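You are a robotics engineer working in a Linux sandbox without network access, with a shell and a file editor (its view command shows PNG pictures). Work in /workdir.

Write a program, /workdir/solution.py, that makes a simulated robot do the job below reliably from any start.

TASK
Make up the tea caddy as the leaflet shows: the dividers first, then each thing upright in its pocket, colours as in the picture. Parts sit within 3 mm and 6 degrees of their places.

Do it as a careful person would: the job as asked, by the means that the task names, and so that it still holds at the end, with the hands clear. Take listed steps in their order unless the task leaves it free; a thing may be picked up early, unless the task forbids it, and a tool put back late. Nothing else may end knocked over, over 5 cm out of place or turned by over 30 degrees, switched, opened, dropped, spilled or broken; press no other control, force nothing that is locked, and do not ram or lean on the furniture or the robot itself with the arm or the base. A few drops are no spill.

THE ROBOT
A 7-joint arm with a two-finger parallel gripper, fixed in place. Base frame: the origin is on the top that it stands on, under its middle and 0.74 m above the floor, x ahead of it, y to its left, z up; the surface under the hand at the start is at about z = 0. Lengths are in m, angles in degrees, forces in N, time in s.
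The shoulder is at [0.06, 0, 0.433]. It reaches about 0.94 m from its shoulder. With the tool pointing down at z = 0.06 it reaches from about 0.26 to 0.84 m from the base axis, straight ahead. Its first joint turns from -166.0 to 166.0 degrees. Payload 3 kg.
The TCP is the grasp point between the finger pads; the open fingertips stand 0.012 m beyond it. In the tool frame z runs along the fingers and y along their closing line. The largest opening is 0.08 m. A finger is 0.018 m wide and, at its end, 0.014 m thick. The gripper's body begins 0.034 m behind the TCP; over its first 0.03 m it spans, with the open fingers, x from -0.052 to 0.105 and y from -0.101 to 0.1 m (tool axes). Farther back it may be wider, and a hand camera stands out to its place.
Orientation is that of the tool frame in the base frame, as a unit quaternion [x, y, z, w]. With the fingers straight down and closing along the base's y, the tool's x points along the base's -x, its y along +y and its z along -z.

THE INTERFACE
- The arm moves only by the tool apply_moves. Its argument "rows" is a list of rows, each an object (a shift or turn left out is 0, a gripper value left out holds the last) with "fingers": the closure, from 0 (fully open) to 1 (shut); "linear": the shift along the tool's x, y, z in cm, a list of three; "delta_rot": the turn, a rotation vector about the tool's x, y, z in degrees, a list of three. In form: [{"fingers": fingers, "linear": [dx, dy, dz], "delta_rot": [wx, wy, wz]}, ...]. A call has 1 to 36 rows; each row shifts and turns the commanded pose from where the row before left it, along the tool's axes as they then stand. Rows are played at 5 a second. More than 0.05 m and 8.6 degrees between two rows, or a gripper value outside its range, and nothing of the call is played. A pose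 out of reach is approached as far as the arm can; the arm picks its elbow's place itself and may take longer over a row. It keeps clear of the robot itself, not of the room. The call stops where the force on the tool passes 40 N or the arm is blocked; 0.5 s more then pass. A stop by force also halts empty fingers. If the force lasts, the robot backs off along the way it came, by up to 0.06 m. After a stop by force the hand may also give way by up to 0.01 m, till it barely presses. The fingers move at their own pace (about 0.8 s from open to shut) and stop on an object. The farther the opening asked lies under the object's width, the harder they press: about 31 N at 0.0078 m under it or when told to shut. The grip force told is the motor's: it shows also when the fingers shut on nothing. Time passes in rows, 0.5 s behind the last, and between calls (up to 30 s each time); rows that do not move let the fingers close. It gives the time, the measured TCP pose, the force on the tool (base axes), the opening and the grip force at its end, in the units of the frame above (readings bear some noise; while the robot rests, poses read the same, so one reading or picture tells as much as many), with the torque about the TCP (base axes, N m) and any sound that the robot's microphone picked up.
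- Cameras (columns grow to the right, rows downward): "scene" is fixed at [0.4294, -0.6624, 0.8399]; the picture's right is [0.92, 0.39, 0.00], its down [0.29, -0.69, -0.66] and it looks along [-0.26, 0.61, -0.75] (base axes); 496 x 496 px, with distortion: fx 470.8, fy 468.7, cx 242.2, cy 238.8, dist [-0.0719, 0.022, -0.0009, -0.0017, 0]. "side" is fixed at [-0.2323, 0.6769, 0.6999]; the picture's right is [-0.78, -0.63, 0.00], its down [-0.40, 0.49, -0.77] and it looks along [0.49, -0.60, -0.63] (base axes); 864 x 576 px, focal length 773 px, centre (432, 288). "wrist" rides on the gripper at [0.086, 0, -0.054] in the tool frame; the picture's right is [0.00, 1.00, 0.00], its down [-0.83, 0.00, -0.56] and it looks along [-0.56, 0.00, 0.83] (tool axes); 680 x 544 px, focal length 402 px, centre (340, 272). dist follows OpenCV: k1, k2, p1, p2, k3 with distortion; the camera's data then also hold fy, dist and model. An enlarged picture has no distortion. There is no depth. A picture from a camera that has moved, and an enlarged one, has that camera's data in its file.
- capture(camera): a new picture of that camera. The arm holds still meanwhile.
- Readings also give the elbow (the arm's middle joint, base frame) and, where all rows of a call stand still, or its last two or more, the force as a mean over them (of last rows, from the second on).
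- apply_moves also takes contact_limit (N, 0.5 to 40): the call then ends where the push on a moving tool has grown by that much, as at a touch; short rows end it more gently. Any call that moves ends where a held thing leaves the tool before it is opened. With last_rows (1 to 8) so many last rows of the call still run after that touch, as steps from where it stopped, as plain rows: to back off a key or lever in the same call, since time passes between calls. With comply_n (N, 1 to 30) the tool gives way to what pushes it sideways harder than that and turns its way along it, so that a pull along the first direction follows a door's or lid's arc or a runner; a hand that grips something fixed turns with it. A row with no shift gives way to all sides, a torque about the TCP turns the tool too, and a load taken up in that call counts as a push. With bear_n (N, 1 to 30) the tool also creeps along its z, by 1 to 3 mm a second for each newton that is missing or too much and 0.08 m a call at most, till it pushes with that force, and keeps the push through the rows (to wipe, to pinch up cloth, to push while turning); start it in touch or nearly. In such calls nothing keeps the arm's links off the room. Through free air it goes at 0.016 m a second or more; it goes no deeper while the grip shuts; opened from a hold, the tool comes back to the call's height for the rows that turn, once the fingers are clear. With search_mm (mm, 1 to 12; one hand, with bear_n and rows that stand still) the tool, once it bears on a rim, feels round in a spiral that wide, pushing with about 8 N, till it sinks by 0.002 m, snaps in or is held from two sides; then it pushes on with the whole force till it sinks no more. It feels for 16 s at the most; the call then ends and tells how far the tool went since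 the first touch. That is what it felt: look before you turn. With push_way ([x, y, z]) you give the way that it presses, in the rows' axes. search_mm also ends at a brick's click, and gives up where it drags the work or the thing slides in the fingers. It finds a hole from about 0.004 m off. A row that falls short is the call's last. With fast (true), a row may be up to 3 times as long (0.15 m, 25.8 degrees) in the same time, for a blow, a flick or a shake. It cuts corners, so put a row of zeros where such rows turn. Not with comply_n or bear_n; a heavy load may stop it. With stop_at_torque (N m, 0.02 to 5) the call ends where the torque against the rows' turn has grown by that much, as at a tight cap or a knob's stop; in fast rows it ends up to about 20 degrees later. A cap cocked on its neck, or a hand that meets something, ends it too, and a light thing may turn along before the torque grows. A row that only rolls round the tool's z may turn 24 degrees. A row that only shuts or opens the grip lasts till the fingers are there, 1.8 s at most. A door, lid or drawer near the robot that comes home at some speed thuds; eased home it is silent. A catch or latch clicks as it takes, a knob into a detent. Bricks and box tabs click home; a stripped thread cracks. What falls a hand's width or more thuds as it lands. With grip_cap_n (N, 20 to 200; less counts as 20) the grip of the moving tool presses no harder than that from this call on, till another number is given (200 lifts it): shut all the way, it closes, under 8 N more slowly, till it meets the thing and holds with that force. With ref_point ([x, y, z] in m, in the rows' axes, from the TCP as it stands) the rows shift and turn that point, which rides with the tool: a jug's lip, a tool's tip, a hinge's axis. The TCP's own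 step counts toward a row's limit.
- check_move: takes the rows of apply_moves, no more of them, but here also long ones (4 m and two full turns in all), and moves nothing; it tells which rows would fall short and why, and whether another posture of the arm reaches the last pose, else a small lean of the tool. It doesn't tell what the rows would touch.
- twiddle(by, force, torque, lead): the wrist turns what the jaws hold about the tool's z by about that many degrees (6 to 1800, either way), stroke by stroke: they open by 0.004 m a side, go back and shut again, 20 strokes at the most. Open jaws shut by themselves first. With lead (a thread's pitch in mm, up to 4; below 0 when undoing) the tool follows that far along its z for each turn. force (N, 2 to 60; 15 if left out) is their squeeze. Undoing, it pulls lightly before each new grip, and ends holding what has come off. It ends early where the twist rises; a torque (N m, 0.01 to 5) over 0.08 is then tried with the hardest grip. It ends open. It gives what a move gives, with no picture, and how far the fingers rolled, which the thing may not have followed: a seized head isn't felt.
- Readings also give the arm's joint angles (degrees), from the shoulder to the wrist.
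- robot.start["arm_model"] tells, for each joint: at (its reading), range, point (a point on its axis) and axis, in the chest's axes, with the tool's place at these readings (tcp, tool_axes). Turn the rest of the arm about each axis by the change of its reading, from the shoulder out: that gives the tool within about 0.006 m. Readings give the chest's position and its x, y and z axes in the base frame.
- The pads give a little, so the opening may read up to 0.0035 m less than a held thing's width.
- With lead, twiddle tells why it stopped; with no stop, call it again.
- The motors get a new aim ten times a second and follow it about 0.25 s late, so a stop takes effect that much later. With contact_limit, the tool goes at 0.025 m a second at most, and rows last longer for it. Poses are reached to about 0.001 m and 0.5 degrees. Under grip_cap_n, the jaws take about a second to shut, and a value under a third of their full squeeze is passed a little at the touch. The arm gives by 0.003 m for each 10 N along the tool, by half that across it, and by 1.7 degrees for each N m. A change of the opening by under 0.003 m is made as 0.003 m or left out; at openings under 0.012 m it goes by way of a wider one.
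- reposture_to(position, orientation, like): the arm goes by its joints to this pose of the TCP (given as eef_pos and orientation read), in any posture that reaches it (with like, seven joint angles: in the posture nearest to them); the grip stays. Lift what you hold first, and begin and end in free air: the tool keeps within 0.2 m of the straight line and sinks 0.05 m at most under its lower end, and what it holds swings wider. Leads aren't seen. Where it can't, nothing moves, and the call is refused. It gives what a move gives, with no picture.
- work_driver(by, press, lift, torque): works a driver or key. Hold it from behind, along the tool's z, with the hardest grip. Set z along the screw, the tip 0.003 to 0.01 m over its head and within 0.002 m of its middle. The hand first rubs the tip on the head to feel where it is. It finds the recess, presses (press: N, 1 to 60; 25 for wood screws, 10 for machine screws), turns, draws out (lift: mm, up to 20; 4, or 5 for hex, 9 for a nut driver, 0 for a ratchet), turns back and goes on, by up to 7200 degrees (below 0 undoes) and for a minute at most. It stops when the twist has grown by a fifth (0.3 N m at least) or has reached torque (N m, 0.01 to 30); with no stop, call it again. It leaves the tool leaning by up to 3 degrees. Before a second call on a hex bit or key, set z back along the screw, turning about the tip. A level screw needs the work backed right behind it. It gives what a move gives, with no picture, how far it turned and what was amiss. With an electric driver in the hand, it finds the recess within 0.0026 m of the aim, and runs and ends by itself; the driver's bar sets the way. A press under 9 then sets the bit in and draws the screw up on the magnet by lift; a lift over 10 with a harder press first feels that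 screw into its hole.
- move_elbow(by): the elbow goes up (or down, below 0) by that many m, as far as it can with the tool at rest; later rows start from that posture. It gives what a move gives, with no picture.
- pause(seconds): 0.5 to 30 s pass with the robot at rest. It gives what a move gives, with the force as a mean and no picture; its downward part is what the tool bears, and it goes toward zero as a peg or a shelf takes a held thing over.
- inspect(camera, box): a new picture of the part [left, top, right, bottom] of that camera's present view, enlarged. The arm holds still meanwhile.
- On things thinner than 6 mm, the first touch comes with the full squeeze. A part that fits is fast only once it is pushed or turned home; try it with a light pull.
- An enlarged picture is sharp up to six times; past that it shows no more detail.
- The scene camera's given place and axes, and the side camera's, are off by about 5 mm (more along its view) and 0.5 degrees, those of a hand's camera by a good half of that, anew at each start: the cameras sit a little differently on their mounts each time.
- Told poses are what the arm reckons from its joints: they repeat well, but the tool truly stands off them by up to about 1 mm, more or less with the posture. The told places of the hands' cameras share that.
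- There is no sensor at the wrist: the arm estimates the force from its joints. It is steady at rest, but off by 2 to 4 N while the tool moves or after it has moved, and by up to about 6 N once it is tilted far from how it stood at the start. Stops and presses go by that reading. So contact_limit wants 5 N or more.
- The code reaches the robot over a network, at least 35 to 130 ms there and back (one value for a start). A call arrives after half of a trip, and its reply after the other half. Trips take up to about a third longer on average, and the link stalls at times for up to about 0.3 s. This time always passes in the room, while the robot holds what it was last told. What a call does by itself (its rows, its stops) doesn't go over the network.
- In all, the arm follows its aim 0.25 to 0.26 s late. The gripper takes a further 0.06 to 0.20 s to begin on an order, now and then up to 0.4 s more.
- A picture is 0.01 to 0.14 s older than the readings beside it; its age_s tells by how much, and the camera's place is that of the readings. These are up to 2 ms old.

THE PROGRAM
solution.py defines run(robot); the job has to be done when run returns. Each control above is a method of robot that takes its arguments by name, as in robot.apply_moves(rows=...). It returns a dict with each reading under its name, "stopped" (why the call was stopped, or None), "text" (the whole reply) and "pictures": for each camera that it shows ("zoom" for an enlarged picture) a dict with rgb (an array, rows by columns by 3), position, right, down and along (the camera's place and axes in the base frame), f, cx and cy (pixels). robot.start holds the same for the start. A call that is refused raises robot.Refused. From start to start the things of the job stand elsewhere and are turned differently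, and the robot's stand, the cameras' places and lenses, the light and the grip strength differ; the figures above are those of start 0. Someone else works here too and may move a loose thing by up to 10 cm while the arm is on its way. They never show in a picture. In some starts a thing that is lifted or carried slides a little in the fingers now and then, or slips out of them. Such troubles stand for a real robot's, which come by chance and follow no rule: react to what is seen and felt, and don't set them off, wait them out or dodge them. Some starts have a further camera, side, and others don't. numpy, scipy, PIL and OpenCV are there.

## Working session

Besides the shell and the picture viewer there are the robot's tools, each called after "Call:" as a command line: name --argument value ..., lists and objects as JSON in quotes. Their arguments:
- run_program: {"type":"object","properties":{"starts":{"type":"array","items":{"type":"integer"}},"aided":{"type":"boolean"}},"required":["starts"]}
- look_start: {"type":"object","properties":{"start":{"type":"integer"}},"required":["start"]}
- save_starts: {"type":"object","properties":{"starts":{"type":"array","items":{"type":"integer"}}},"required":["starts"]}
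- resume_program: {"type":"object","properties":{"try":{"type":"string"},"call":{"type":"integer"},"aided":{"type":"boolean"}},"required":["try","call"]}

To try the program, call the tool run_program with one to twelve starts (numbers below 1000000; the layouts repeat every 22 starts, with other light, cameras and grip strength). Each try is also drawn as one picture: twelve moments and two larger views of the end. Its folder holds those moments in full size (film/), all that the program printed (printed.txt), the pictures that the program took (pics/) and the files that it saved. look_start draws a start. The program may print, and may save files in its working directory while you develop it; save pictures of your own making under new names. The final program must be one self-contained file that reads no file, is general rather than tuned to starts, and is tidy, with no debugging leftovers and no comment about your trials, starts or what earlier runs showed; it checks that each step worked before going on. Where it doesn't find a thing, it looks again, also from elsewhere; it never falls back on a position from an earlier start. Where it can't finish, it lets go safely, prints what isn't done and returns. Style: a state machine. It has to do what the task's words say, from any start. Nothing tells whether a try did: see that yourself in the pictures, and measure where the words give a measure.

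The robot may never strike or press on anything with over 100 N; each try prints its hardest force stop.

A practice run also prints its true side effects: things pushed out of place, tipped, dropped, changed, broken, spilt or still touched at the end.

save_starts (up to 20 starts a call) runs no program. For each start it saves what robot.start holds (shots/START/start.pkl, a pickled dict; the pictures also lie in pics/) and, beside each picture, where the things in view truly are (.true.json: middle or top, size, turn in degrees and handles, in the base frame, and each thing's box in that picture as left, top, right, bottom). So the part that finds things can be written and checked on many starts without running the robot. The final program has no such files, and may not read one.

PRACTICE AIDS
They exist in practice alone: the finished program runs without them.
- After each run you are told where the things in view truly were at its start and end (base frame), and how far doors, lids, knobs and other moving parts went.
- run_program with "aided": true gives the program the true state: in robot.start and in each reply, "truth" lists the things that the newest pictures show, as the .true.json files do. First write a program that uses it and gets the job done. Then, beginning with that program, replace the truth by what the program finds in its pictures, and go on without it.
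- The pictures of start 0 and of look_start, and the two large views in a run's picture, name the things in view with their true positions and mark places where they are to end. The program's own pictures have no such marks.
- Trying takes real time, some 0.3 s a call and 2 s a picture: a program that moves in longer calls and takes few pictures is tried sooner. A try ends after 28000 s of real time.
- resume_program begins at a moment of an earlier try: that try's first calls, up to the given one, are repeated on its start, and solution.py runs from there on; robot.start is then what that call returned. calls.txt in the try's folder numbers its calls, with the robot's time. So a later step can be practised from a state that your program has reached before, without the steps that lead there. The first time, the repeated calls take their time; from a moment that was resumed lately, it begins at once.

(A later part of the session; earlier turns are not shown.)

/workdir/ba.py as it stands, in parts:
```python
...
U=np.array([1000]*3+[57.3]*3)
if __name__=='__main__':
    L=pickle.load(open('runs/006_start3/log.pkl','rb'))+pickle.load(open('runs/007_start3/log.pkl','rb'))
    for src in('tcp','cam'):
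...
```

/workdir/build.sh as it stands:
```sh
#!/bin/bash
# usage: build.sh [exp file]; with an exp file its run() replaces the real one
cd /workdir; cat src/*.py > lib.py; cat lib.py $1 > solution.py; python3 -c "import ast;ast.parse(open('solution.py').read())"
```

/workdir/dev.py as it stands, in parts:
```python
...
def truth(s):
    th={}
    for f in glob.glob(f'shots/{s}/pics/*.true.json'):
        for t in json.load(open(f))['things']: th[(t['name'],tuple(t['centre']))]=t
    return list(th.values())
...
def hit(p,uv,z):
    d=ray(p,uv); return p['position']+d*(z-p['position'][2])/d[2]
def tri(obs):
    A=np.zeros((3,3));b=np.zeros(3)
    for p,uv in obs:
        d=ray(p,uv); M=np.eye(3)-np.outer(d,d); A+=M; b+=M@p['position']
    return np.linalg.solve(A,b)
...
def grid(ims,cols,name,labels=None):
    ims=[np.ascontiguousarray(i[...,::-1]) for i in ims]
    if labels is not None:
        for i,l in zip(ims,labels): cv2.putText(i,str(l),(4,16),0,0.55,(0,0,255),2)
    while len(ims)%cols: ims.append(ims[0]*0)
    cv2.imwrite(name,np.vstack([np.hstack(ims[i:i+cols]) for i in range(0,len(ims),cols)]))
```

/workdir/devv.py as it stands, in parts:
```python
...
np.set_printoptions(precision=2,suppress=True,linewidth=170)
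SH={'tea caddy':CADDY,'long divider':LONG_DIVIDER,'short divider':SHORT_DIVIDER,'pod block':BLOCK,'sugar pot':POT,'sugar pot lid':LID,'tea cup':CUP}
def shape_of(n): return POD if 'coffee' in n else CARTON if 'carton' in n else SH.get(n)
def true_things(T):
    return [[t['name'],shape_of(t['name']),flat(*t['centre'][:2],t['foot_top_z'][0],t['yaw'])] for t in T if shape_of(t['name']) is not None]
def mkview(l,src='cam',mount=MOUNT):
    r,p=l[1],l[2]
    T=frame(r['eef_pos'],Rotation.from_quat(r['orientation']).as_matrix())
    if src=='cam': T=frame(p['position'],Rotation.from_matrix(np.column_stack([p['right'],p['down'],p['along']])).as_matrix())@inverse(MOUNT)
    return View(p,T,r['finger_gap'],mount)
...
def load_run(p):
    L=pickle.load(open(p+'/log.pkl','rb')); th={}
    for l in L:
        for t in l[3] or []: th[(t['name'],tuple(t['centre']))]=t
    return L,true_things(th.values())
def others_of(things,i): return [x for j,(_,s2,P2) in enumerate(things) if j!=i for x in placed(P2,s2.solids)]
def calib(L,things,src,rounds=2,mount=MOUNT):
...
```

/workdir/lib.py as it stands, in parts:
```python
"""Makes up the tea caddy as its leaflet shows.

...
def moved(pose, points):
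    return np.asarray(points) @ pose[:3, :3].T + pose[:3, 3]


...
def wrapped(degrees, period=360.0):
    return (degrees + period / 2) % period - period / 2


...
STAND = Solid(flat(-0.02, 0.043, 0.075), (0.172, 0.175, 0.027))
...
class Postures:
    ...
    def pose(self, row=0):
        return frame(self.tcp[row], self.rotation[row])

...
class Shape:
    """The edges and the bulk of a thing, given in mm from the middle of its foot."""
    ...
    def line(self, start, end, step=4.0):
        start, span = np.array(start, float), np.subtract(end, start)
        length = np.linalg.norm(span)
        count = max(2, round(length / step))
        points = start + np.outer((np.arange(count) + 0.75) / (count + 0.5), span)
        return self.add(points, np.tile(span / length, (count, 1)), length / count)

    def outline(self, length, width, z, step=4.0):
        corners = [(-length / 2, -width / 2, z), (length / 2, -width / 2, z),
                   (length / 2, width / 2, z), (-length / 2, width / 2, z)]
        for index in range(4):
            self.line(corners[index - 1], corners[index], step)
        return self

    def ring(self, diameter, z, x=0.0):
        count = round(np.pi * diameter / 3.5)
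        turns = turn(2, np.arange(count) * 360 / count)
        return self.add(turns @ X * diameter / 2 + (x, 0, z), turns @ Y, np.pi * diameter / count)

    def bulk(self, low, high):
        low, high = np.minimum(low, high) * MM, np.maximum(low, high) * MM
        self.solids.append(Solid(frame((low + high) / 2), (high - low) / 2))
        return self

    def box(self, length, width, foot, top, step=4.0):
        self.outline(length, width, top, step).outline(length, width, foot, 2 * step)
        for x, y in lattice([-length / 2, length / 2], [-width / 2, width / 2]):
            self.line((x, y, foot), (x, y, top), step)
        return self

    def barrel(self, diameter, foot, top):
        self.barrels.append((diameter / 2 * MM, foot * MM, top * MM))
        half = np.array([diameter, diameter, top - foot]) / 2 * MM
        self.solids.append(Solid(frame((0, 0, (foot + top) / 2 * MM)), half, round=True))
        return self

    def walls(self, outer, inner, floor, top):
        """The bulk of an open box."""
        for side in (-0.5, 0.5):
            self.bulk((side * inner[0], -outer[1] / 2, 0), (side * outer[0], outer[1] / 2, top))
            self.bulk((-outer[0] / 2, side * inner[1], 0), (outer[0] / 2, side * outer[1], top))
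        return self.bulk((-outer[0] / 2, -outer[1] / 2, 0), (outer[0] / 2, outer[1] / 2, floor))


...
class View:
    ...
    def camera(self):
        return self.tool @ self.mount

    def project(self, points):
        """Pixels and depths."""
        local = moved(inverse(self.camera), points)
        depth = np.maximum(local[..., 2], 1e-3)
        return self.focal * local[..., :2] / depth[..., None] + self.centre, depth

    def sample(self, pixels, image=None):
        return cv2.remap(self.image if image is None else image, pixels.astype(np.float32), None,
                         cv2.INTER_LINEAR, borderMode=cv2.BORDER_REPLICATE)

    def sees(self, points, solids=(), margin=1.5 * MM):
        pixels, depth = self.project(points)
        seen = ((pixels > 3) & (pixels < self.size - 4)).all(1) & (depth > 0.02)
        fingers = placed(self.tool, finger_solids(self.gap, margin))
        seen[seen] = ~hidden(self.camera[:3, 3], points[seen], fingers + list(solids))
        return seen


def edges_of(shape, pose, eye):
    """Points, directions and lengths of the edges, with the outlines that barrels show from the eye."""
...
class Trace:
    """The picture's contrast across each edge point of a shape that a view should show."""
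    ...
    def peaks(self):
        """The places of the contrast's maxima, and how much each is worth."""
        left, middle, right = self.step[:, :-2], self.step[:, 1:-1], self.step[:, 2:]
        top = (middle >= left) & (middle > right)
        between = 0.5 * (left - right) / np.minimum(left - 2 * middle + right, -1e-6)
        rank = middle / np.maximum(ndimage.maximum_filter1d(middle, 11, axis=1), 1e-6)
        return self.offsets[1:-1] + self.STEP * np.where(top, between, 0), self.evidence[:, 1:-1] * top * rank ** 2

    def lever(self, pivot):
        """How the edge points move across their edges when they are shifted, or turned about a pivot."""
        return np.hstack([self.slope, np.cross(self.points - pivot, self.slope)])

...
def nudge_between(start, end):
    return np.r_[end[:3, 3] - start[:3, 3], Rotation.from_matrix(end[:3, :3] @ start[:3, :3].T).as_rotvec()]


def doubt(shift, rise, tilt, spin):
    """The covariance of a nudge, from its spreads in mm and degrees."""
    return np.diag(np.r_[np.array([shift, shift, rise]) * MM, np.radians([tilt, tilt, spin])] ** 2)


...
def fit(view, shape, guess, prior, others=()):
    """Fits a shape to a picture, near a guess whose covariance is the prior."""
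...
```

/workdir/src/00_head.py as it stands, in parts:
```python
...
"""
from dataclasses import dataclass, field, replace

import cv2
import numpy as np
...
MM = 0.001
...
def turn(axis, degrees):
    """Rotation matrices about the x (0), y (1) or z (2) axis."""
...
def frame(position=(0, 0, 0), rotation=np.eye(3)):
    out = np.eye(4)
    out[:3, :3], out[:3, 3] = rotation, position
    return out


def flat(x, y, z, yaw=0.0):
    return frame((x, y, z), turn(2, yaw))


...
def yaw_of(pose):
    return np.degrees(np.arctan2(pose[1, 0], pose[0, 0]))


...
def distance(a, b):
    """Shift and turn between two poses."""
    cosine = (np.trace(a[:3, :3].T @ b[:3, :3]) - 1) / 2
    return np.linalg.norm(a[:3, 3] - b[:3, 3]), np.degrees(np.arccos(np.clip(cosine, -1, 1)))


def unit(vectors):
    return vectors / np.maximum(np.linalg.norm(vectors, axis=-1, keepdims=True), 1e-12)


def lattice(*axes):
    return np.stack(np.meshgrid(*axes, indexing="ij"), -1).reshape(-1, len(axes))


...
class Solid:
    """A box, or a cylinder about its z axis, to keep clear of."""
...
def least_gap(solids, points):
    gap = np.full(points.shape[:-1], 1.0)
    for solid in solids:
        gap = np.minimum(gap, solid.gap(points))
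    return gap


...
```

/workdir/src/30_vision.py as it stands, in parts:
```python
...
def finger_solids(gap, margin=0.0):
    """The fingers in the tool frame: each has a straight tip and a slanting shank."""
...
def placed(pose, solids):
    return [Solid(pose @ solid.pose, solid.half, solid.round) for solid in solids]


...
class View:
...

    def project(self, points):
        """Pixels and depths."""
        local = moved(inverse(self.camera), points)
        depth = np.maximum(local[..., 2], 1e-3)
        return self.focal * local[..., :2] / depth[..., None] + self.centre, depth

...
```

```bash
cd /workdir && cat > dims.py <<'EOF'
from devv import *
import lib,sys
def caddy(p):
    s=Shape((268,137,32),360).outline(p['L'],p['W'],p['top']).outline(p['Lf'],p['Wf'],p['foot'],8); s.walls((268,137),(250,119),9,32); half=p['sw']/2; a2,b2=p['Li']/2,p['Wi']/2; SX,SY=p['sx'],p['sy']
    for side in (-1,1):
        for z,step in ((32,4.01),(p['floor'],8)):
            for a,b in ((-a2,-SX-half),(-SX+half,SX-half),(SX+half,a2)): s.line((a,side*b2,z),(b,side*b2,z),step)
            for a,b in ((-b2,SY-half),(SY+half,b2)): s.line((side*a2,a,z),(side*a2,b,z),step)
        for c in (-half,half):
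            s.line((side*125,SY+c,32),(side*129,SY+c,32),1)
            for x in (-SX+c,SX+c): s.line((x,side*59.5,32),(x,side*63.5,32),1)
    return s
def div(p,top):
    length=p['L']; notches=(-p['nx'],p['nx']) if top else (p['nx'],); h=p['T']/2
    s=Shape((length,5,22),180); cut,plain=(p['H'],p['foot']) if top else (p['foot'],p['H'])
    stops=[-length/2]+[x+d for x in notches for d in (-p['nw']/2,p['nw']/2)]+[length/2]
    s.outline(length,p['T'],plain,4.01)
    for i,(a,b) in enumerate(zip(stops,stops[1:])):
        z=p['nz'] if i%2 else cut; s.bulk((a,-2.4,plain),(b,2.4,z))
        for y in (-h,h): s.line((a,y,z),(b,y,z),4.01)
    for x in stops:
        s.line((x,-h,cut),(x,h,cut),1.3)
        for y in (-h,h): s.line((x,y,cut),(x,y,plain if abs(x)==length/2 else p['nz']),2.1)
    return s
def block(p):
    s=Shape((109,48,34),180).box(p['L'],p['W'],p['foot'],p['H'],4.01).bulk((-54,-23.5,0),(54,23.5,33.5))
    for x in (-1,0,1): s.ring(p['d'],p['H'],x*p['pitch'])
    return s
def pod(p): return Shape((34,34,32.5),0).ring(p['d'],p['H']).ring(p['df'],p['foot']).barrel(p['d1'],0,17).barrel(p['d2'],14,31).barrel(33,31,32)
def pot(p): return Shape((108,58,40),180).box(p['L'],p['W'],p['foot'],p['H'],4.01).outline(p['Li'],p['Wi'],p['Hi'],4.01).walls((107,57),(101,51),27,39.3)
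def lid(p): return Shape((108,58,28),180).outline(p['L'],p['W'],p['H'],4.01).bulk((-53,-28,0),(53,28,8)).ring(p['d'],p['Hk']).barrel(p['dk'],10,26.5)
def cup(p): return Shape((56,56,62),0).ring(p['d'],p['H']).ring(p['di'],p['Hi']).ring(p['df'],p['foot']).barrel(p['db'],0,60)
def carton(p): return Shape((31,48,64),180).box(p['L'],p['W'],p['foot'],p['H'],4.01).bulk((-15,-23.5,0),(15,23.5,63.4))
M={'tea caddy':(caddy,dict(L=268,W=137,top=31.7,Lf=268,Wf=137,foot=0.3,Li=250,Wi=119,floor=9.5,sx=58.5,sy=7,sw=6.4)),
'long divider':(lambda p:div(p,True),dict(L=257,T=5,H=22,foot=0,nx=58.5,nw=6,nz=11)),
'short divider':(lambda p:div(p,False),dict(L=126,T=5,H=22,foot=0,nx=7,nw=6,nz=11)),
'pod block':(block,dict(L=109,W=48,H=34,foot=0,d=31.5,pitch=35)),
'coffee':(pod,dict(d=34,H=32.5,df=30,foot=0.5,d1=30.5,d2=30.5)),
'sugar pot':(pot,dict(L=108,W=58,H=39.7,foot=0,Li=101,Wi=51,Hi=40)),
'sugar pot lid':(lid,dict(L=108,W=58,H=10,d=15,Hk=28,dk=18)),
'tea cup':(cup,dict(d=56,H=61,di=50,Hi=62,df=55,foot=1,db=56)),
'carton':(carton,dict(L=31,W=48,H=64,foot=0))}
def key(n): return 'coffee' if 'coffee' in n else 'carton' if 'carton' in n else n
def collect():
    D=[]
    for p in sorted(glob.glob('runs/011_*')):
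        L,T=load_run(p); m,_=pickle.load(open(p+'/cal.pkl','rb')); D.append(([l for l in L if l[0]!='survey'],T,m))
    L=pickle.load(open('runs/006_start3/log.pkl','rb'))+pickle.load(open('runs/007_start3/log.pkl','rb')); T=true_things(truth(3))
    m,_,_=calib(L,T,'cam',3); D.append((L[3:],T,m))
    return D
if __name__=='__main__':
    D=collect()
    for name,(make,p) in M.items():
        p=dict(p); keys=list(p)
        for it in range(3):
            s=make(p); ds=[make({**p,k:p[k]+1e-3}) for k in keys]; nk=len(keys); N=np.eye(nk)/2**2; b=np.zeros(nk); n=0
            for L,T,m in D:
                for l in L:
                    v=mkview(l,'cam',m); eye=v.camera[:3,3]
                    for i,(nm,_,P) in enumerate(T):
                        if key(nm)!=name: continue
                        o=others_of(T,i); pr=doubt(1.5,0.8,0.15,0.7); g=fit(v,s,P,pr,o)
                        if g.support<0.45 or g.length<0.08: continue
                        t=Trace(v,s,g.pose,o,0.003)
                        if np.median(t.scale)<1400: continue
                        pts=edges_of(s,g.pose,eye)[0]; idx=np.array([np.argmin(((pts-q)**2).sum(1)) for q in t.points])
                        A=np.stack([((edges_of(d,g.pose,eye)[0]-pts)[idx]*t.slope).sum(1)/1e-3 for d in ds],1)
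                        pl,w=t.peaks(); ue=np.hypot(0.7,0.0003*t.scale); ww=w*np.exp(-.5*(pl/(1.5*ue[:,None]))**2); bi=ww.argmax(1); r=np.arange(t.count); wt=ww[r,bi]/ue**2
                        J=np.hstack([A,t.lever(g.pose[:3,3])]); H=(J.T*wt)@J; h=(J.T*wt)@pl[r,bi]; K=np.linalg.inv(pr); H[nk:,nk:]+=K; h[nk:]+=K@nudge_between(g.pose,P)
                        Hi=np.linalg.inv(H[nk:,nk:]); N+=H[:nk,:nk]-H[:nk,nk:]@Hi@H[nk:,:nk]; b+=h[:nk]-H[:nk,nk:]@Hi@h[nk:]; n+=1
            d=np.linalg.solve(N,b)
            for k,x in zip(keys,d): p[k]+=x
        print(name,n,' '.join('%s=%.2f(%.2f)'%(k,p[k],sd) for k,sd in zip(keys,np.sqrt(np.diag(np.linalg.inv(N))))))
EOF
time python3 dims.py
```

```text
tea caddy 6 L=268.14(0.50) W=136.98(0.26) top=31.77(0.18) Lf=268.00(2.00) Wf=136.58(0.37) foot=0.32(2.00) Li=250.31(0.46) Wi=119.25(0.22) floor=10.06(0.14) sx=58.04(0.13) sy=7.44(0.10) sw=6.19(0.08)
long divider 12 L=255.19(0.62) T=4.70(0.03) H=22.64(0.54) foot=2.31(0.59) nx=57.75(0.14) nw=6.03(0.06) nz=12.12(0.58)
short divider 18 L=125.02(0.28) T=4.82(0.03) H=22.95(0.50) foot=2.24(0.55) nx=7.38(0.06) nw=6.04(0.09) nz=12.50(0.56)
pod block 9 L=110.12(0.51) W=48.24(0.23) H=32.73(1.25) foot=4.62(1.42) d=32.36(2.00) pitch=35.62(2.00)
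coffee 1 d=33.75(0.28) H=31.86(1.02) df=29.39(0.61) foot=-1.35(1.24) d1=30.58(0.43) d2=30.98(0.46)
sugar pot 13 L=107.81(0.25) W=57.89(0.14) H=40.59(0.62) foot=2.90(0.74) Li=100.15(0.24) Wi=50.22(0.12) Hi=40.43(0.62)
sugar pot lid 10 L=107.51(0.26) W=57.42(0.14) H=12.51(0.58) d=15.11(0.10) Hk=29.11(0.55) dk=17.62(0.13)
tea cup 6 d=57.02(0.19) H=62.44(0.78) di=50.71(0.18) Hi=62.44(0.78) df=55.00(2.00) foot=1.00(2.00) db=56.27(0.21)
carton 9 L=30.86(0.09) W=47.66(0.13) H=64.78(0.53) foot=1.99(0.65)
real	0m42.706s
user	0m57.599s
sys	0m0.668s
```

```bash
cd /workdir
python3 - <<'EOF'
from devv import *
import colorsys
R={};ims=[]
for p in sorted(glob.glob('runs/011_*')):
    L,T=load_run(p); m,_=pickle.load(open(p+'/cal.pkl','rb'))
    W=[]
    for l in L:
        v=mkview(l,'cam',m)
        for i,(n,s,P) in enumerate(T):
            h=s.size[2]
            if 'divider' in n: q=[(x,0,h) for x in np.linspace(-0.05,0.05,9)]
            elif n=='tea caddy': q=[(x,y,h) for x in np.linspace(-0.05,0.05,5) for y in (-0.064,0.064)]
            elif n=='pod block': q=[(x,y,h) for x in np.linspace(-0.05,0.05,5) for y in (-0.02,0.02)]
            elif n=='sugar pot': q=[(x,y,0.027) for x in np.linspace(-0.03,0.03,5) for y in (-0.01,0.01)]
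            elif n=='sugar pot lid': q=[(x,y,0.011) for x in np.linspace(-0.04,0.04,5) for y in (-0.02,0.02)]
            elif n=='tea cup': q=[(0.0265*np.cos(a),0.0265*np.sin(a),h) for a in range(9)]
            else: q=[(x,y,h) for x in (-.008,0,.008) for y in (-.008,0,.008)]
            q=moved(P,np.array(q)); ok=v.sees(q,others_of(T,i))
            if ok.all(): R.setdefault(n,[]).append(np.median(v.sample(v.project(q)[0][None])[0],0))
    sv=np.concatenate([l[2]['rgb'].reshape(-1,3) for l in L[:4]]).astype(float)
    g=L[1][2]['rgb'].astype(float); lap=cv2.filter2D(g,-1,np.array([[1,-2,1],[-2,4,-2],[1,-2,1]])/6.)
    print(p,'mean',sv.mean(0),'finger',np.median(g[500:530,10:50].reshape(-1,3),0),'noise',1.48*np.median(np.abs(lap)))
for n,v in R.items():
    v=np.array(v); H=np.array([colorsys.rgb_to_hsv(*x) for x in v]); h=wrapped(H[:,0]*360-100)+100
    pc=[0,5,50,95,100]; print(n.ljust(21),len(v),'hue',np.percentile(h,pc).round(),'sat',np.percentile(H[:,1],pc),'val',np.percentile(H[:,2],pc).round())
EOF
```

```text
runs/011_start24 mean [114.84 108.39  94.71] finger [193. 188. 177.] noise 0.9866666666666661
runs/011_start25 mean [126.61 122.25 109.14] finger [236. 235. 225.] noise 0.9866666666666665
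runs/011_start28 mean [140.02 135.76 117.63] finger [88. 86. 75.] noise 1.2333333333333318
runs/011_start29 mean [128.22 125.58 115.16] finger [174. 178. 176.] noise 0.9866666666666649
runs/011_start31 mean [121.15 118.96 111.14] finger [229. 231. 231.] noise 0.9866666666666655
runs/011_start36 mean [128.43 122.51 108.61] finger [192. 188. 180.] noise 0.9866666666666635
runs/011_start39 mean [139.16 138.75 131.24] finger [175. 181. 184.] noise 0.7400000000000037
runs/011_start43 mean [129.   127.39 108.95] finger [241. 247. 229.] noise 0.4933333333333442
purple coffee pod     24 hue [-79. -78. -61. 279. 280.] sat [0.1  0.17 0.44 0.49 0.51] val [ 20.  23. 113. 165. 208.]
gold coffee pod       25 hue [35. 36. 40. 44. 44.] sat [0.28 0.4  0.72 0.84 0.86] val [ 41.  44. 162. 233. 249.]
teal coffee pod       24 hue [152. 158. 170. 178. 178.] sat [0.22 0.45 0.66 0.71 0.72] val [ 26.  29. 124. 171. 175.]
tea cup               68 hue [ 33.  37.  51. 141. 189.] sat [0.   0.01 0.09 0.15 0.17] val [ 62.  72. 188. 242. 255.]
mint tea carton       25 hue [110. 110. 114. 125. 125.] sat [0.33 0.37 0.46 0.68 0.69] val [ 25.  27. 114. 186. 193.]
breakfast tea carton  26 hue [1. 2. 4. 6. 6.] sat [0.56 0.6  0.72 0.89 0.9 ] val [ 35.  36. 145. 190. 210.]
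camomile tea carton   47 hue [42. 43. 45. 47. 56.] sat [0.53 0.61 0.73 0.89 0.91] val [ 55.  71. 213. 252. 254.]
jasmine tea carton    33 hue [213. 213. 216. 218. 218.] sat [0.37 0.43 0.5  0.63 0.65] val [ 29.  34. 155. 186. 213.]
tea caddy             50 hue [18. 20. 25. 32. 33.] sat [0.16 0.18 0.28 0.47 0.62] val [ 29.  57. 109. 142. 173.]
sugar pot lid         47 hue [33. 34. 36. 39. 40.] sat [0.3  0.36 0.43 0.48 0.55] val [ 82. 146. 195. 237. 255.]
long divider          34 hue [33. 34. 36. 40. 43.] sat [0.2  0.25 0.36 0.46 0.59] val [ 73. 117. 162. 208. 212.]
short divider         72 hue [31. 33. 36. 40. 51.] sat [0.17 0.25 0.37 0.64 0.69] val [ 41.  48. 169. 227. 242.]
sugar pot             44 hue [ 36.  37.  44.  79. 141.] sat [0.   0.02 0.11 0.15 0.34] val [ 35.  98. 188. 229. 253.]
pod block             35 hue [19. 20. 26. 31. 33.] sat [0.11 0.18 0.32 0.49 0.49] val [ 59.  78. 108. 136. 155.]
```

```bash
cd /workdir && python3 - <<'EOF'
from devv import *
print(cv2.__version__, cv2.createLineSegmentDetector())
L,T=load_run('runs/011_start29')
grid([L[i][2]['rgb'] for i in (0,1,2,9)],2,'v/a.png'); print([l[0] for l in L])
EOF
```

```text
4.12.0 < cv2.LineSegmentDetector 0x7f33bc161d30>
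['survey', 'survey', 'survey', 'survey', 'notch', 'notch', 'caddy', 'caddy', 'caddy', 'tray']
```

View /workdir/v/a.png

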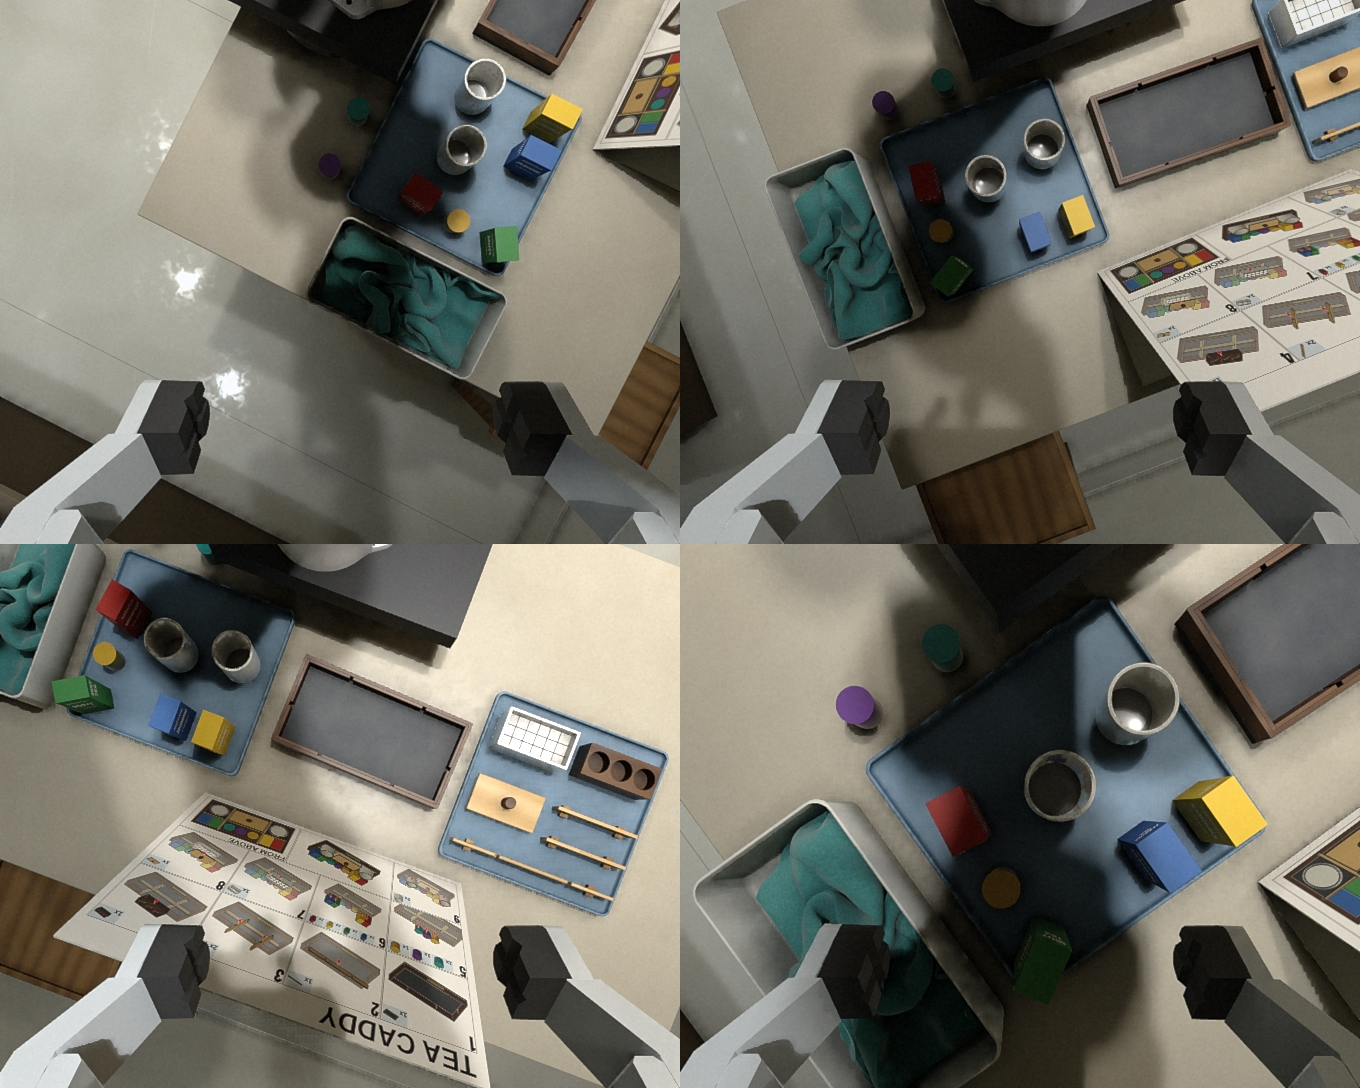

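```bash
cd /workdir && python3 - <<'EOF'
from devv import *
L,T=load_run('runs/011_start29'); m,_=pickle.load(open('runs/011_start29/cal.pkl','rb'))
def pic(i):
    C=mkview(L[i],'cam',m).camera; p=dict(L[i][2]); p.update(position=C[:3,3],right=C[:3,0],down=C[:3,1],along=C[:3,2]); return p
P=[pic(i) for i in range(10)]; np.set_printoptions(precision=3)
for a,b in (((345,215),(172,147)),((510,290),(246,318)),((470,382),(153,352)),((305,297),(84,180))): print('tub',tri([(P[0],a),(P[1],b)]))
print('foot',tri([(P[0],(595,149)),(P[1],(418,271)),(P[2],(206,250))]),hit(P[2],(462,338),0.003),hit(P[2],(53,394),0.265))
print('plate',tri([(P[2],(455,96)),(P[3],(0,0))]), hit(P[2],(455,96),0.1))
ims=[]
for p in sorted(glob.glob('runs/011_*')):
    L,T=load_run(p); ims.append(cv2.resize(L[0][2]['rgb'],None,fx=0.5,fy=0.5,interpolation=cv2.INTER_AREA))
for p in sorted(glob.glob('runs/011_*')):
    L,T=load_run(p); ims.append(cv2.resize(L[1 if p[-2:] in('28','36','43') else 2][2]['rgb'],None,fx=0.5,fy=0.5,interpolation=cv2.INTER_AREA))
grid(ims,4,'v/a.png')
EOF
```

```text
tub [ 0.164 -0.321  0.058]
tub [ 0.425 -0.311  0.05 ]
tub [ 0.426 -0.451  0.062]
tub [ 0.167 -0.45   0.066]
foot [ 0.457 -0.05   0.006] [0.445 0.37  0.003] [ 0.609 -0.049  0.265]
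plate [0.3   0.179 0.409] [0.147 0.214 0.1  ]
```

View /workdir/v/a.png

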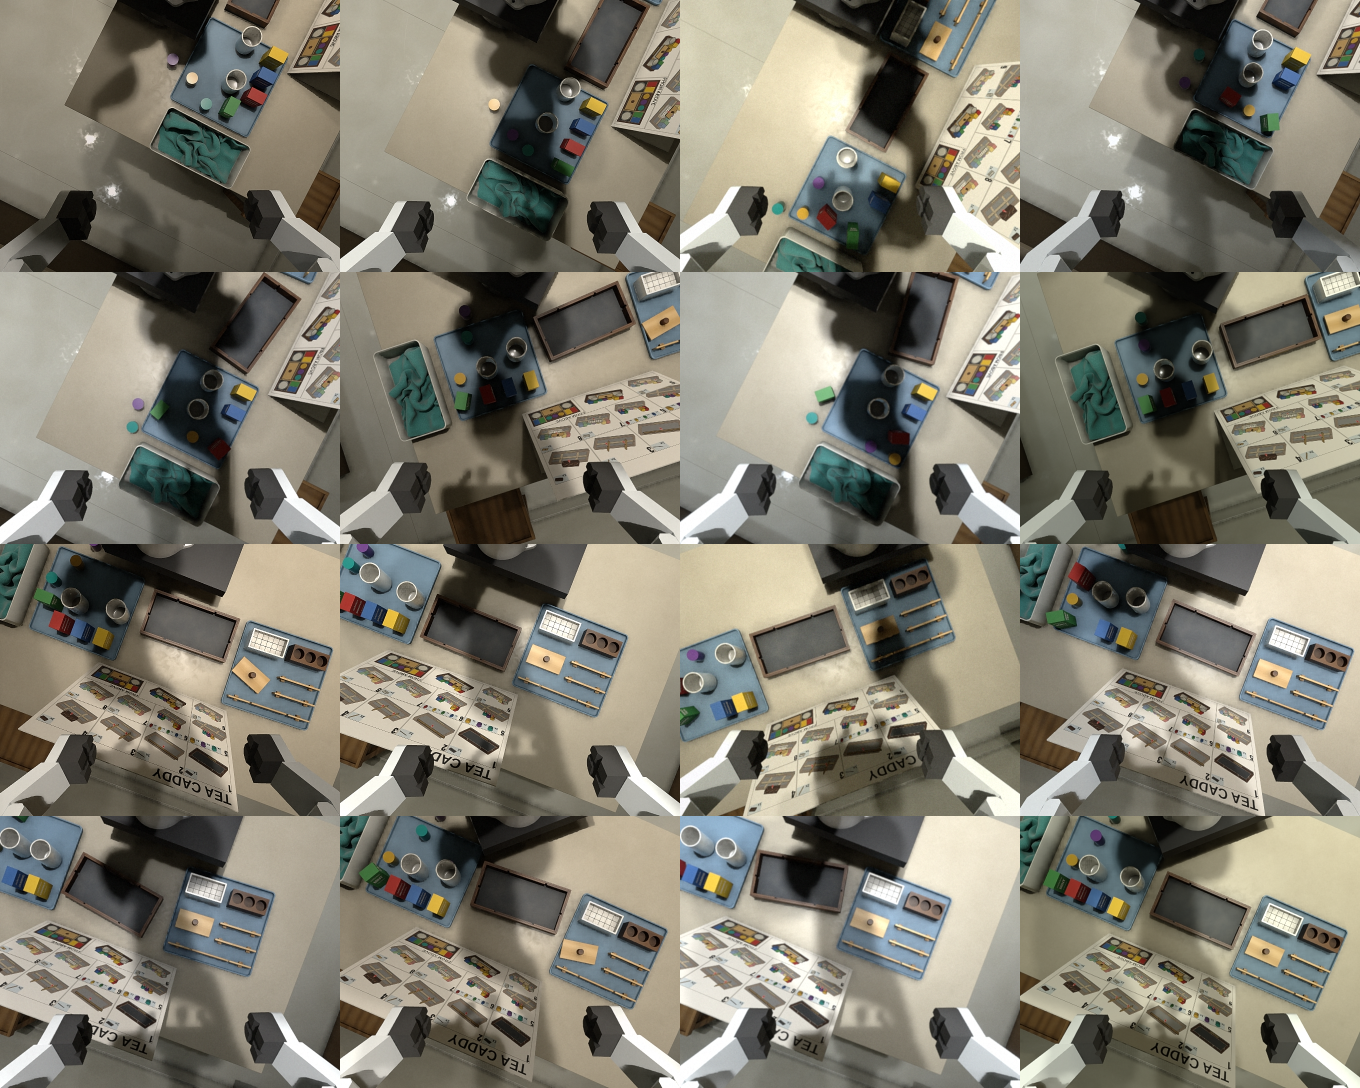

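```bash
cd /workdir && cat > src/20_shapes.py <<'EOF'
# ------------------------------------------------------------------ shapes

class Shape:
    """The edges and the bulk of a thing, given in mm from the middle of its foot.

    It looks the same after a turn by its period; a round thing's period is 0.
    """

    def __init__(self, size, period):
        self.size = np.array(size) * MM
        self.period = period
        self.points, self.tangents = np.empty((0, 3)), np.empty((0, 3))
        self.lengths = np.empty(0)
        self.lines, self.barrels, self.solids = [], [], []

    def add(self, points, tangents, length):
        self.points = np.vstack([self.points, points * MM])
        self.tangents = np.vstack([self.tangents, tangents])
        self.lengths = np.r_[self.lengths, np.full(len(points), length * MM)]
        return self

    def line(self, start, end, step=4.0):
        start, span = np.array(start, float), np.subtract(end, start)
        length = np.linalg.norm(span)
        count = max(2, round(length / step))
        points = start + np.outer((np.arange(count) + 0.75) / (count + 0.5), span)
        self.lines.append(np.array([start, end]) * MM)
        return self.add(points, np.tile(span / length, (count, 1)), length / count)

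    def loop(self, corners, step=4.0):
        for index, corner in enumerate(corners):
            self.line(corners[index - 1], corner, step)
        return self

    def outline(self, length, width, z, step=4.0):
        return self.loop([(x * length / 2, y * width / 2, z) for x, y in ((-1, -1), (1, -1), (1, 1), (-1, 1))], step)

    def ring(self, diameter, z, x=0.0):
        count = round(np.pi * diameter / 3.5)
        turns = turn(2, np.arange(count) * 360 / count)
        return self.add(turns @ X * diameter / 2 + (x, 0, z), turns @ Y, np.pi * diameter / count)

    def box(self, length, width, foot, top):
        self.outline(length, width, top).outline(length, width, foot, 8)
        for x, y in lattice([-length / 2, length / 2], [-width / 2, width / 2]):
            self.line((x, y, foot), (x, y, top))
        return self

    def bulk(self, low, high):
        low, high = np.minimum(low, high) * MM, np.maximum(low, high) * MM
        self.solids.append(Solid(frame((low + high) / 2), (high - low) / 2))
        return self

    def barrel(self, diameter, foot, top):
        self.barrels.append((diameter / 2 * MM, foot * MM, top * MM))
        half = np.array([diameter, diameter, top - foot]) / 2 * MM
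        self.solids.append(Solid(frame((0, 0, (foot + top) / 2 * MM)), half, round=True))
        return self

    def walls(self, outer, inner, floor, top):
        """The bulk of an open box."""
        for side in (-0.5, 0.5):
            self.bulk((side * inner[0], -outer[1] / 2, 0), (side * outer[0], outer[1] / 2, top))
            self.bulk((-outer[0] / 2, side * inner[1], 0), (outer[0] / 2, side * outer[1], top))
        return self.bulk((-outer[0] / 2, -outer[1] / 2, 0), (outer[0] / 2, outer[1] / 2, floor))

    def inside(self):
        """A few points within the bulk."""
        spots = lattice([-0.6, 0.6], [-0.5, 0.5], [-0.5, 0.8])
        return np.vstack([moved(solid.pose, spots * solid.half) for solid in self.solids[:4]])


SLOT_X, SLOT_Y, SLOT_WIDTH = 58.0, 7.5, 6.0
FLOOR, RIM = 10.0, 32.0
HOLE_PITCH, HOLE_FLOOR = 35.0, 20.0


def caddy_shape():
    """Its x runs to the right and its y to the back, seen from the brass plate."""
    shape = Shape((268, 137, RIM), 360).box(268, 137, 0.7, RIM - 0.3)
    shape.walls((268, 137), (250, 119), FLOOR, RIM - 0.3)
    half = SLOT_WIDTH / 2
    for side in (-1, 1):
        for z, step in ((RIM, 4), (FLOOR, 8)):
            for a, b in ((-125, -SLOT_X - half), (-SLOT_X + half, SLOT_X - half), (SLOT_X + half, 125)):
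                shape.line((a, side * 59.5, z), (b, side * 59.5, z), step)
            for a, b in ((-59.5, SLOT_Y - half), (SLOT_Y + half, 59.5)):
                shape.line((side * 125, a, z), (side * 125, b, z), step)
        for cheek in (-half, half):
            shape.line((side * 125, SLOT_Y + cheek, RIM), (side * 129, SLOT_Y + cheek, RIM))
            for x in (-SLOT_X + cheek, SLOT_X + cheek):
                shape.line((x, side * 59.5, RIM), (x, side * 63.5, RIM))
    return shape


def divider_shape(length, notches, notched_top):
    shape = Shape((length, 5, 22), 180 if notched_top else 360)
    cut, plain = (22, 0) if notched_top else (0, 22)
    stops = [-length / 2] + [x + side * SLOT_WIDTH / 2 for x in notches for side in (-1, 1)] + [length / 2]
    shape.outline(length, 4.8, plain, 4 if plain else 8)
    for index, (a, b) in enumerate(zip(stops, stops[1:])):
        z = 11 if index % 2 else cut
        shape.bulk((a, -2.5, plain), (b, 2.5, z))
        for y in (-2.4, 2.4):
            shape.line((a, y, z), (b, y, z), 4 if z else 8)
    for x in stops:
        shape.line((x, -2.4, cut), (x, 2.4, cut))
        for y in (-2.4, 2.4):
            shape.line((x, y, cut), (x, y, plain if abs(x) == length / 2 else 11), 3)
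    return shape


def block_shape():
    shape = Shape((109, 48, 34), 180).box(109, 48, 0.7, 34).bulk((-54.5, -24, 0), (54.5, 24, 34))
    for x in (-HOLE_PITCH, 0, HOLE_PITCH):
        shape.ring(32, 34, x)
    return shape


def leaflet_shape():
    """A board that leans back by 30 degrees from its foot, on a stand."""
    shape = Shape((420, 195, 265), 360).loop([(-210, 0, 4), (210, 0, 4), (210, 150, 264), (-210, 150, 264)], 12)
    shape.solids.append(Solid(frame((0, 0.101, 0.119), turn(0, 60)), (0.21, 0.15, 0.03)))
    return shape


CADDY = caddy_shape()
LONG_DIVIDER = divider_shape(257, (-SLOT_X, SLOT_X), True)
SHORT_DIVIDER = divider_shape(126, (SLOT_Y,), False)
BLOCK = block_shape()
POD = Shape((34, 34, 32.5), 0).ring(34, 32.5).ring(30, 0.5).barrel(30.7, 0, 31).barrel(34, 31, 32.5)
CARTON = Shape((31, 48, 64), 180).box(30.9, 47.8, 0.7, 64).bulk((-15.5, -24, 0), (15.5, 24, 64))
POT = (Shape((108, 58, 40), 180).box(108, 58, 1, 39.8).outline(100, 50, 39.8)
       .walls((108, 58), (100, 50), 27, 40))
LID = (Shape((108, 58, 28), 180).outline(107.6, 57.6, 11).bulk((-54, -29, 0), (54, 29, 11))
       .ring(15, 28).barrel(18, 11, 26.5))
CUP = Shape((57, 57, 62), 0).ring(56.8, 61.5).ring(50.6, 61.7).ring(55, 1.5).barrel(56.3, 0, 61.5)
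LEAFLET = leaflet_shape()
TUB = Shape((260, 132, 63), 180).outline(260, 132, 62, 8).bulk((-131, -67, 0), (131, 67, 64))


EOF
cat > src/40_detect.py <<'EOF'
# --------------------------------------------------------------- detection

@dataclass(frozen=True)
class Colour:
    hue: float
    spread: float
    saturation: tuple

    def matches(self, hsv):
        low, high = self.saturation
        return (np.abs(wrapped(hsv[..., 0] - self.hue)) <= self.spread) & (hsv[..., 1] >= low) & (hsv[..., 1] <= high)


RED, YELLOW, GOLD = Colour(3, 14, (0.3, 1)), Colour(47, 13, (0.35, 1)), Colour(41, 13, (0.25, 1))
GREEN, TEAL = Colour(116, 25, (0.2, 1)), Colour(168, 22, (0.18, 1))
BLUE, PURPLE = Colour(220, 13, (0.25, 1)), Colour(280, 30, (0.08, 1))
BROWN, BAMBOO = Colour(22, 16, (0.1, 1)), Colour(36, 15, (0.17, 1))
WHITE, ANY = Colour(0, 180, (0, 0.28)), Colour(0, 180, (0, 1))
TRAY = 4 * MM


class Features:
    """What a search needs of a view: colours, straight lines and the directions of edges."""

    def __init__(self, view):
        self.view = view
        smooth = cv2.GaussianBlur(view.image, (0, 0), 0.8)
        self.hsv = cv2.cvtColor(smooth, cv2.COLOR_RGB2HSV)
        slope = cv2.Sobel(smooth, -1, 1, 0) / 8 + 1j * cv2.Sobel(smooth, -1, 0, 1) / 8
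        doubled = (slope ** 2).sum(2)
        doubled /= np.abs(doubled) + (0.1 * (cv2.blur(smooth.mean(2), (5, 5)) + 18)) ** 2
        self.doubled = ndimage.gaussian_filter(doubled, 0.7)
        shades = [(16 * np.sqrt(view.image[..., channel])).astype(np.uint8) for channel in (0, 2)]
        found = [cv2.createLineSegmentDetector().detect(shade)[0] for shade in shades]
        self.segments = np.vstack([np.empty((0, 2, 2))] + [s.reshape(-1, 2, 2) for s in found if s is not None])
        self.free = np.ones(smooth.shape[:2], np.uint8)
        for solid in placed(view.tool, finger_solids(view.gap, 2 * MM)):
            corners = view.project(moved(solid.pose, lattice(*[(-h, h) for h in solid.half])))[0]
            cv2.fillConvexPoly(self.free, cv2.convexHull(corners.astype(np.int32)), 0)
        self.free[[0, -1]] = self.free[:, [0, -1]] = 0

    def index(self, pixels):
        index = np.clip(np.rint(pixels), 0, self.view.size - 1).astype(int)
        return index[..., 1], index[..., 0]

    def ground(self, pixels, height):
        """Where the rays of these pixels meet a level plane."""
        camera = self.view.camera
        slopes = (pixels - self.view.centre) / self.view.focal
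        rays = slopes @ camera[:3, :2].T + camera[:3, 2]
        return camera[:2, 3] + rays[..., :2] * (camera[2, 3] - height) / np.maximum(-rays[..., 2:], 0.05)

    def guesses(self, shape, colour, rest):
        """Rows of x, y and yaw that put a level edge of the resting shape on a line of the picture."""
        lines = [moved(rest, line) for line in shape.lines]
        lines = [line for line in lines if abs(line[0, 2] - line[1, 2]) < MM and np.ptp(line, axis=0).max() > 0.02]
        if not lines:
            rows, columns = np.nonzero(colour.matches(self.hsv[::2, ::2]))
            places = self.ground(2.0 * np.c_[columns, rows], rest[2, 3] + shape.size[2])
            return np.c_[places, np.zeros(len(places))]
        top, out = max(line[0, 2] for line in lines), [np.empty((0, 3))]
        for line in [line for line in lines if line[0, 2] > top - MM or shape is LEAFLET][:4]:
            span, ends = (line[1] - line[0])[:2], self.ground(self.segments, line[0, 2])
            ends = np.vstack([ends, ends[:, ::-1]])
            run = ends[:, 1] - ends[:, 0]
            length, spare = np.linalg.norm(span), np.linalg.norm(span) - np.linalg.norm(run, axis=1)
            slides = np.arange(-length / 2, length / 2, max(2.5 * MM, length / 80))
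            fitting = (spare > -0.15 * length) & (spare < 0.75 * length)
            which, slide = np.nonzero((np.abs(slides) < np.abs(spare)[:, None] / 2 + 4 * MM) & fitting[:, None])
            yaws = np.degrees(np.arctan2(run[which, 1], run[which, 0]) - np.arctan2(span[1], span[0]))
            middles = ends[which].mean(1) + unit(run[which]) * slides[slide, None]
            out.append(np.c_[middles - (turn(2, yaws) @ line.mean(0))[:, :2], yaws])
        return np.vstack(out)

    def pixels(self, guesses, points):
        world = points @ turn(2, guesses[:, 2]).transpose(0, 2, 1) + guesses[:, None] * (1, 1, 0)
        return self.view.project(world)[0]

    def coloured(self, guesses, points, colour):
        """For each guess, the share of these points that have the colour."""
        index = self.index(self.pixels(guesses, points))
        free = self.free[index]
        return (colour.matches(self.hsv[index]) * free).sum(1) / np.maximum(free.sum(1), 0.5 * len(points))

    def candidates(self, shape, colour, rest, allowed, count=4):
        """The poses, among the allowed, at which the picture looks most like the resting shape."""
        guesses = self.guesses(shape, colour, rest)
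        guesses = guesses[allowed(guesses[:, :2])]
        share = self.coloured(guesses, moved(rest, shape.inside()), colour)
        guesses, share = guesses[share > 0.55], share[share > 0.55]
        points, tangents = moved(rest, shape.points), shape.tangents @ rest[:3, :3].T
        upper = np.flatnonzero((points[:, 2] > points[:, 2].max() * 0.4 - MM) & (np.abs(tangents[:, 2]) < 0.9)
                               | (shape is LEAFLET))
        groups = [upper[np.abs(tangents[upper, axis]) > 0.45] for axis in (0, 1)]
        score = np.ones(len(guesses))
        for group in groups:
            group = group[::max(1, len(group) // 16)]
            pixels = self.pixels(guesses, points[group])
            along = (self.pixels(guesses, points[group] + MM * tangents[group]) - pixels) @ np.array([1, -1j])
            index = self.index(pixels)
            match = -(self.doubled[index] * along ** 2).real / (np.abs(along) ** 2 + 1e-9) * self.free[index]
            score *= 0.1 + np.maximum(match.sum(1), 0) / np.maximum(self.free[index].sum(1), 0.6 * len(group))
        score, out = score * share, []
        while len(out) < count and score.max(initial=0) > 0.05:
            x, y, yaw = guesses[score.argmax()]
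            out.append(flat(x, y, 0, yaw) @ rest)
            score[np.hypot(guesses[:, 0] - x, guesses[:, 1] - y) < 0.012] = 0
        return out


def credit(sighting, shape, colour):
    """How much a sighting speaks for the thing being there; below 0 it speaks against it."""
    seen = sighting.view
    points = moved(sighting.pose, shape.inside())
    share = seen.features.coloured(np.zeros((1, 3)), points, colour)[0]
    return (sighting.support * min(1, share / 0.7) - 0.33) * min(1, 2.5 * sighting.length / shape.lengths.sum())


def detect(views, shape, colour, others, allowed, rest=flat(0, 0, TRAY / 2)):
    """The best of the places where the views may show a thing: its credit and its sightings."""
    best = (0.0, [])
    tried = []
    for view in views:
        for pose in view.features.candidates(shape, colour, rest, allowed):
            first = fit(view, shape, pose, doubt(2, 2, 0.2, 2), others)
            if credit(first, shape, colour) <= 0 or any(distance(first.pose, p)[0] < 4 * MM for p in tried):
                continue
            tried.append(first.pose)
            group = [first] + [fit(v, shape, first.pose, doubt(3, 2, 0.2, 1), others) for v in views if v is not view]
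            credits = [credit(sighting, shape, colour) for sighting in group]
            if sum(credits) > best[0]:
                best = (sum(credits), [s for s, c in zip(group, credits) if c > 0])
    return best


EOF
python3 - <<'EOF'
s=open('/workdir/src/30_vision.py').read()
s=s.replace('''    def project(self, points):''','''    @cached_property
    def features(self):
        return Features(self)

    def project(self, points):''')
open('/workdir/src/30_vision.py','w').write(s)
s=open('/workdir/src/00_head.py').read().replace("from dataclasses import dataclass, field, replace\n","from dataclasses import dataclass, field, replace\nfrom functools import cached_property\n"); open('/workdir/src/00_head.py','w').write(s)
EOF
./build.sh; cat > tdet.py <<'EOF'
from devv import *
import time,sys
K=[('tea caddy',CADDY,BROWN),('leaflet',LEAFLET,ANY),('tub',TUB,TEAL),('pod block',BLOCK,BROWN),('sugar pot',POT,WHITE),('sugar pot lid',LID,BAMBOO),('long divider',LONG_DIVIDER,BAMBOO),('short divider',SHORT_DIVIDER,BAMBOO),('short divider',SHORT_DIVIDER,BAMBOO),
('tea cup',CUP,WHITE),('tea cup',CUP,WHITE),('breakfast tea carton',CARTON,RED),('camomile tea carton',CARTON,YELLOW),('mint tea carton',CARTON,GREEN),('jasmine tea carton',CARTON,BLUE),('gold coffee pod',POD,GOLD),('purple coffee pod',POD,PURPLE),('teal coffee pod',POD,TEAL)]
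for p in sorted(glob.glob('runs/011_*')):
    L,T=load_run(p); views=[mkview(l,'cam') for l in L[:4]]; found=[]; t0=time.time(); out=[]
    for n,s,c in K:
        oth=others_of(found,-1)
        def allowed(xy):
            r=np.hypot(*xy.T); return (r<0.85)&(r>0.15)&(least_gap(oth+[STAND],np.c_[xy,np.full(len(xy),0.008)])>0.004)
        cr,g=detect(views,s,c,oth,allowed)
        if not g: out.append(n+' MISSING'); continue
        P=g[0].pose; found.append([n,s,P]); e=min([distance(P,t[2])[0] for t in T if t[0]==n],default=0)
        out.append('%s %.2f/%d'%(n[:5],cr,len(g))+(' BAD %.0f'%(e*1000) if e>0.009 else '')+(' (%.3f %.3f %.0f)'%(P[0,3],P[1,3],yaw_of(P)) if n in('leaflet','tub') else ''))
    print(p[-2:],'%.0fs'%(time.time()-t0),'; '.join(out))
EOF
python3 tdet.py
```

```text
24 40s tea c 1.64/4; leafl 1.20/4 (0.440 0.148 -89); tub MISSING; pod b 0.79/2; sugar 0.97/3; sugar 1.46/3; long  0.70/2; short 0.70/4 BAD 558; short 0.65/2; tea c 1.25/4; tea c 0.91/3; break 1.31/3; camom 1.85/4; mint  1.28/3; jasmi 1.03/3; gold  1.57/3; purpl 0.57/2; teal  1.20/3
25 35s tea c 1.68/4; leafl 1.43/4 (0.454 -0.012 -88); tub MISSING; pod b 1.16/3; sugar 1.05/3; sugar 1.51/3; long  1.19/3; short 0.91/3; short 0.71/3; tea c 0.93/3; tea c 0.86/3; break 1.17/3; camom 1.32/3; mint  0.73/2; jasmi 1.21/3; gold  0.83/2; purpl 1.22/3; teal  1.31/3
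28 30s tea c 0.81/3; leafl 0.42/1 (0.370 0.741 -180); tub MISSING; pod b 0.53/3 BAD 9; sugar 0.54/3 BAD 10; sugar 1.22/4 BAD 11; long  1.17/4 BAD 11; short 0.48/3 BAD 10; short 0.45/3 BAD 9; tea c 0.46/2 BAD 9; tea c 0.45/2; break 0.30/1 BAD 10; camom 0.75/2 BAD 10; mint  0.50/2 BAD 10; jasmi 0.41/2 BAD 10; gold  0.37/1 BAD 10; purpl 0.43/2 BAD 12; teal  0.04/1 BAD 179
29 31s tea c 1.54/4 BAD 9; leafl 1.15/3 (0.444 0.158 -89); tub MISSING; pod b 0.72/2; sugar 0.81/3; sugar 1.41/3; long  0.94/3; short 0.52/2; short 0.52/2; tea c 1.15/4; tea c 0.80/3; break 0.86/3; camom 1.65/4; mint  1.24/3; jasmi 0.91/4; gold  1.43/3; purpl 0.51/2; teal  0.50/3
31 31s tea c 1.46/4; leafl 1.06/4 (0.452 -0.015 -90); tub MISSING; pod b 1.01/3; sugar 0.98/3; sugar 1.40/3; long  1.01/3; short 0.74/3; short 0.58/3; tea c 0.82/3; tea c 0.74/3; break 0.70/2; camom 1.40/3; mint  0.70/2; jasmi 0.78/3; gold  0.99/2; purpl 0.70/2; teal  0.71/2
36 35s tea c 1.55/4; leafl 0.80/3 (0.386 -0.245 -134); tub MISSING; pod b 1.06/3; sugar 1.31/4; sugar 1.62/4; long  0.97/3; short 1.02/3; short 0.90/3; tea c 0.66/3; tea c 0.38/2; break 0.70/2; camom 1.41/3; mint  0.76/2; jasmi 0.76/2; gold  0.97/2; purpl 0.37/1; teal  0.64/2 BAD 10
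39 30s tea c 0.85/4; leafl 0.74/4 (0.451 -0.022 -92); tub MISSING; pod b 0.54/2; sugar 0.47/3; sugar 1.19/3; long  0.82/3; short 0.54/3; short 0.23/2; tea c 0.45/3; tea c 0.38/3; break 0.30/2; camom 1.09/3; mint  0.50/2; jasmi 0.49/3; gold  0.88/2; purpl 0.46/2; teal  0.50/2
43 33s tea c 1.68/4; leafl 1.04/3 (0.409 -0.219 -134); tub MISSING; pod b 1.03/3; sugar 1.29/4; sugar 1.95/4; long  1.12/4; short 1.09/3; short 0.84/3; tea c 0.85/3; tea c 0.60/2; break 0.73/2; camom 1.36/3; mint  0.75/2; jasmi 0.65/2; gold  0.92/2; purpl 0.54/2; teal  0.36/1
```

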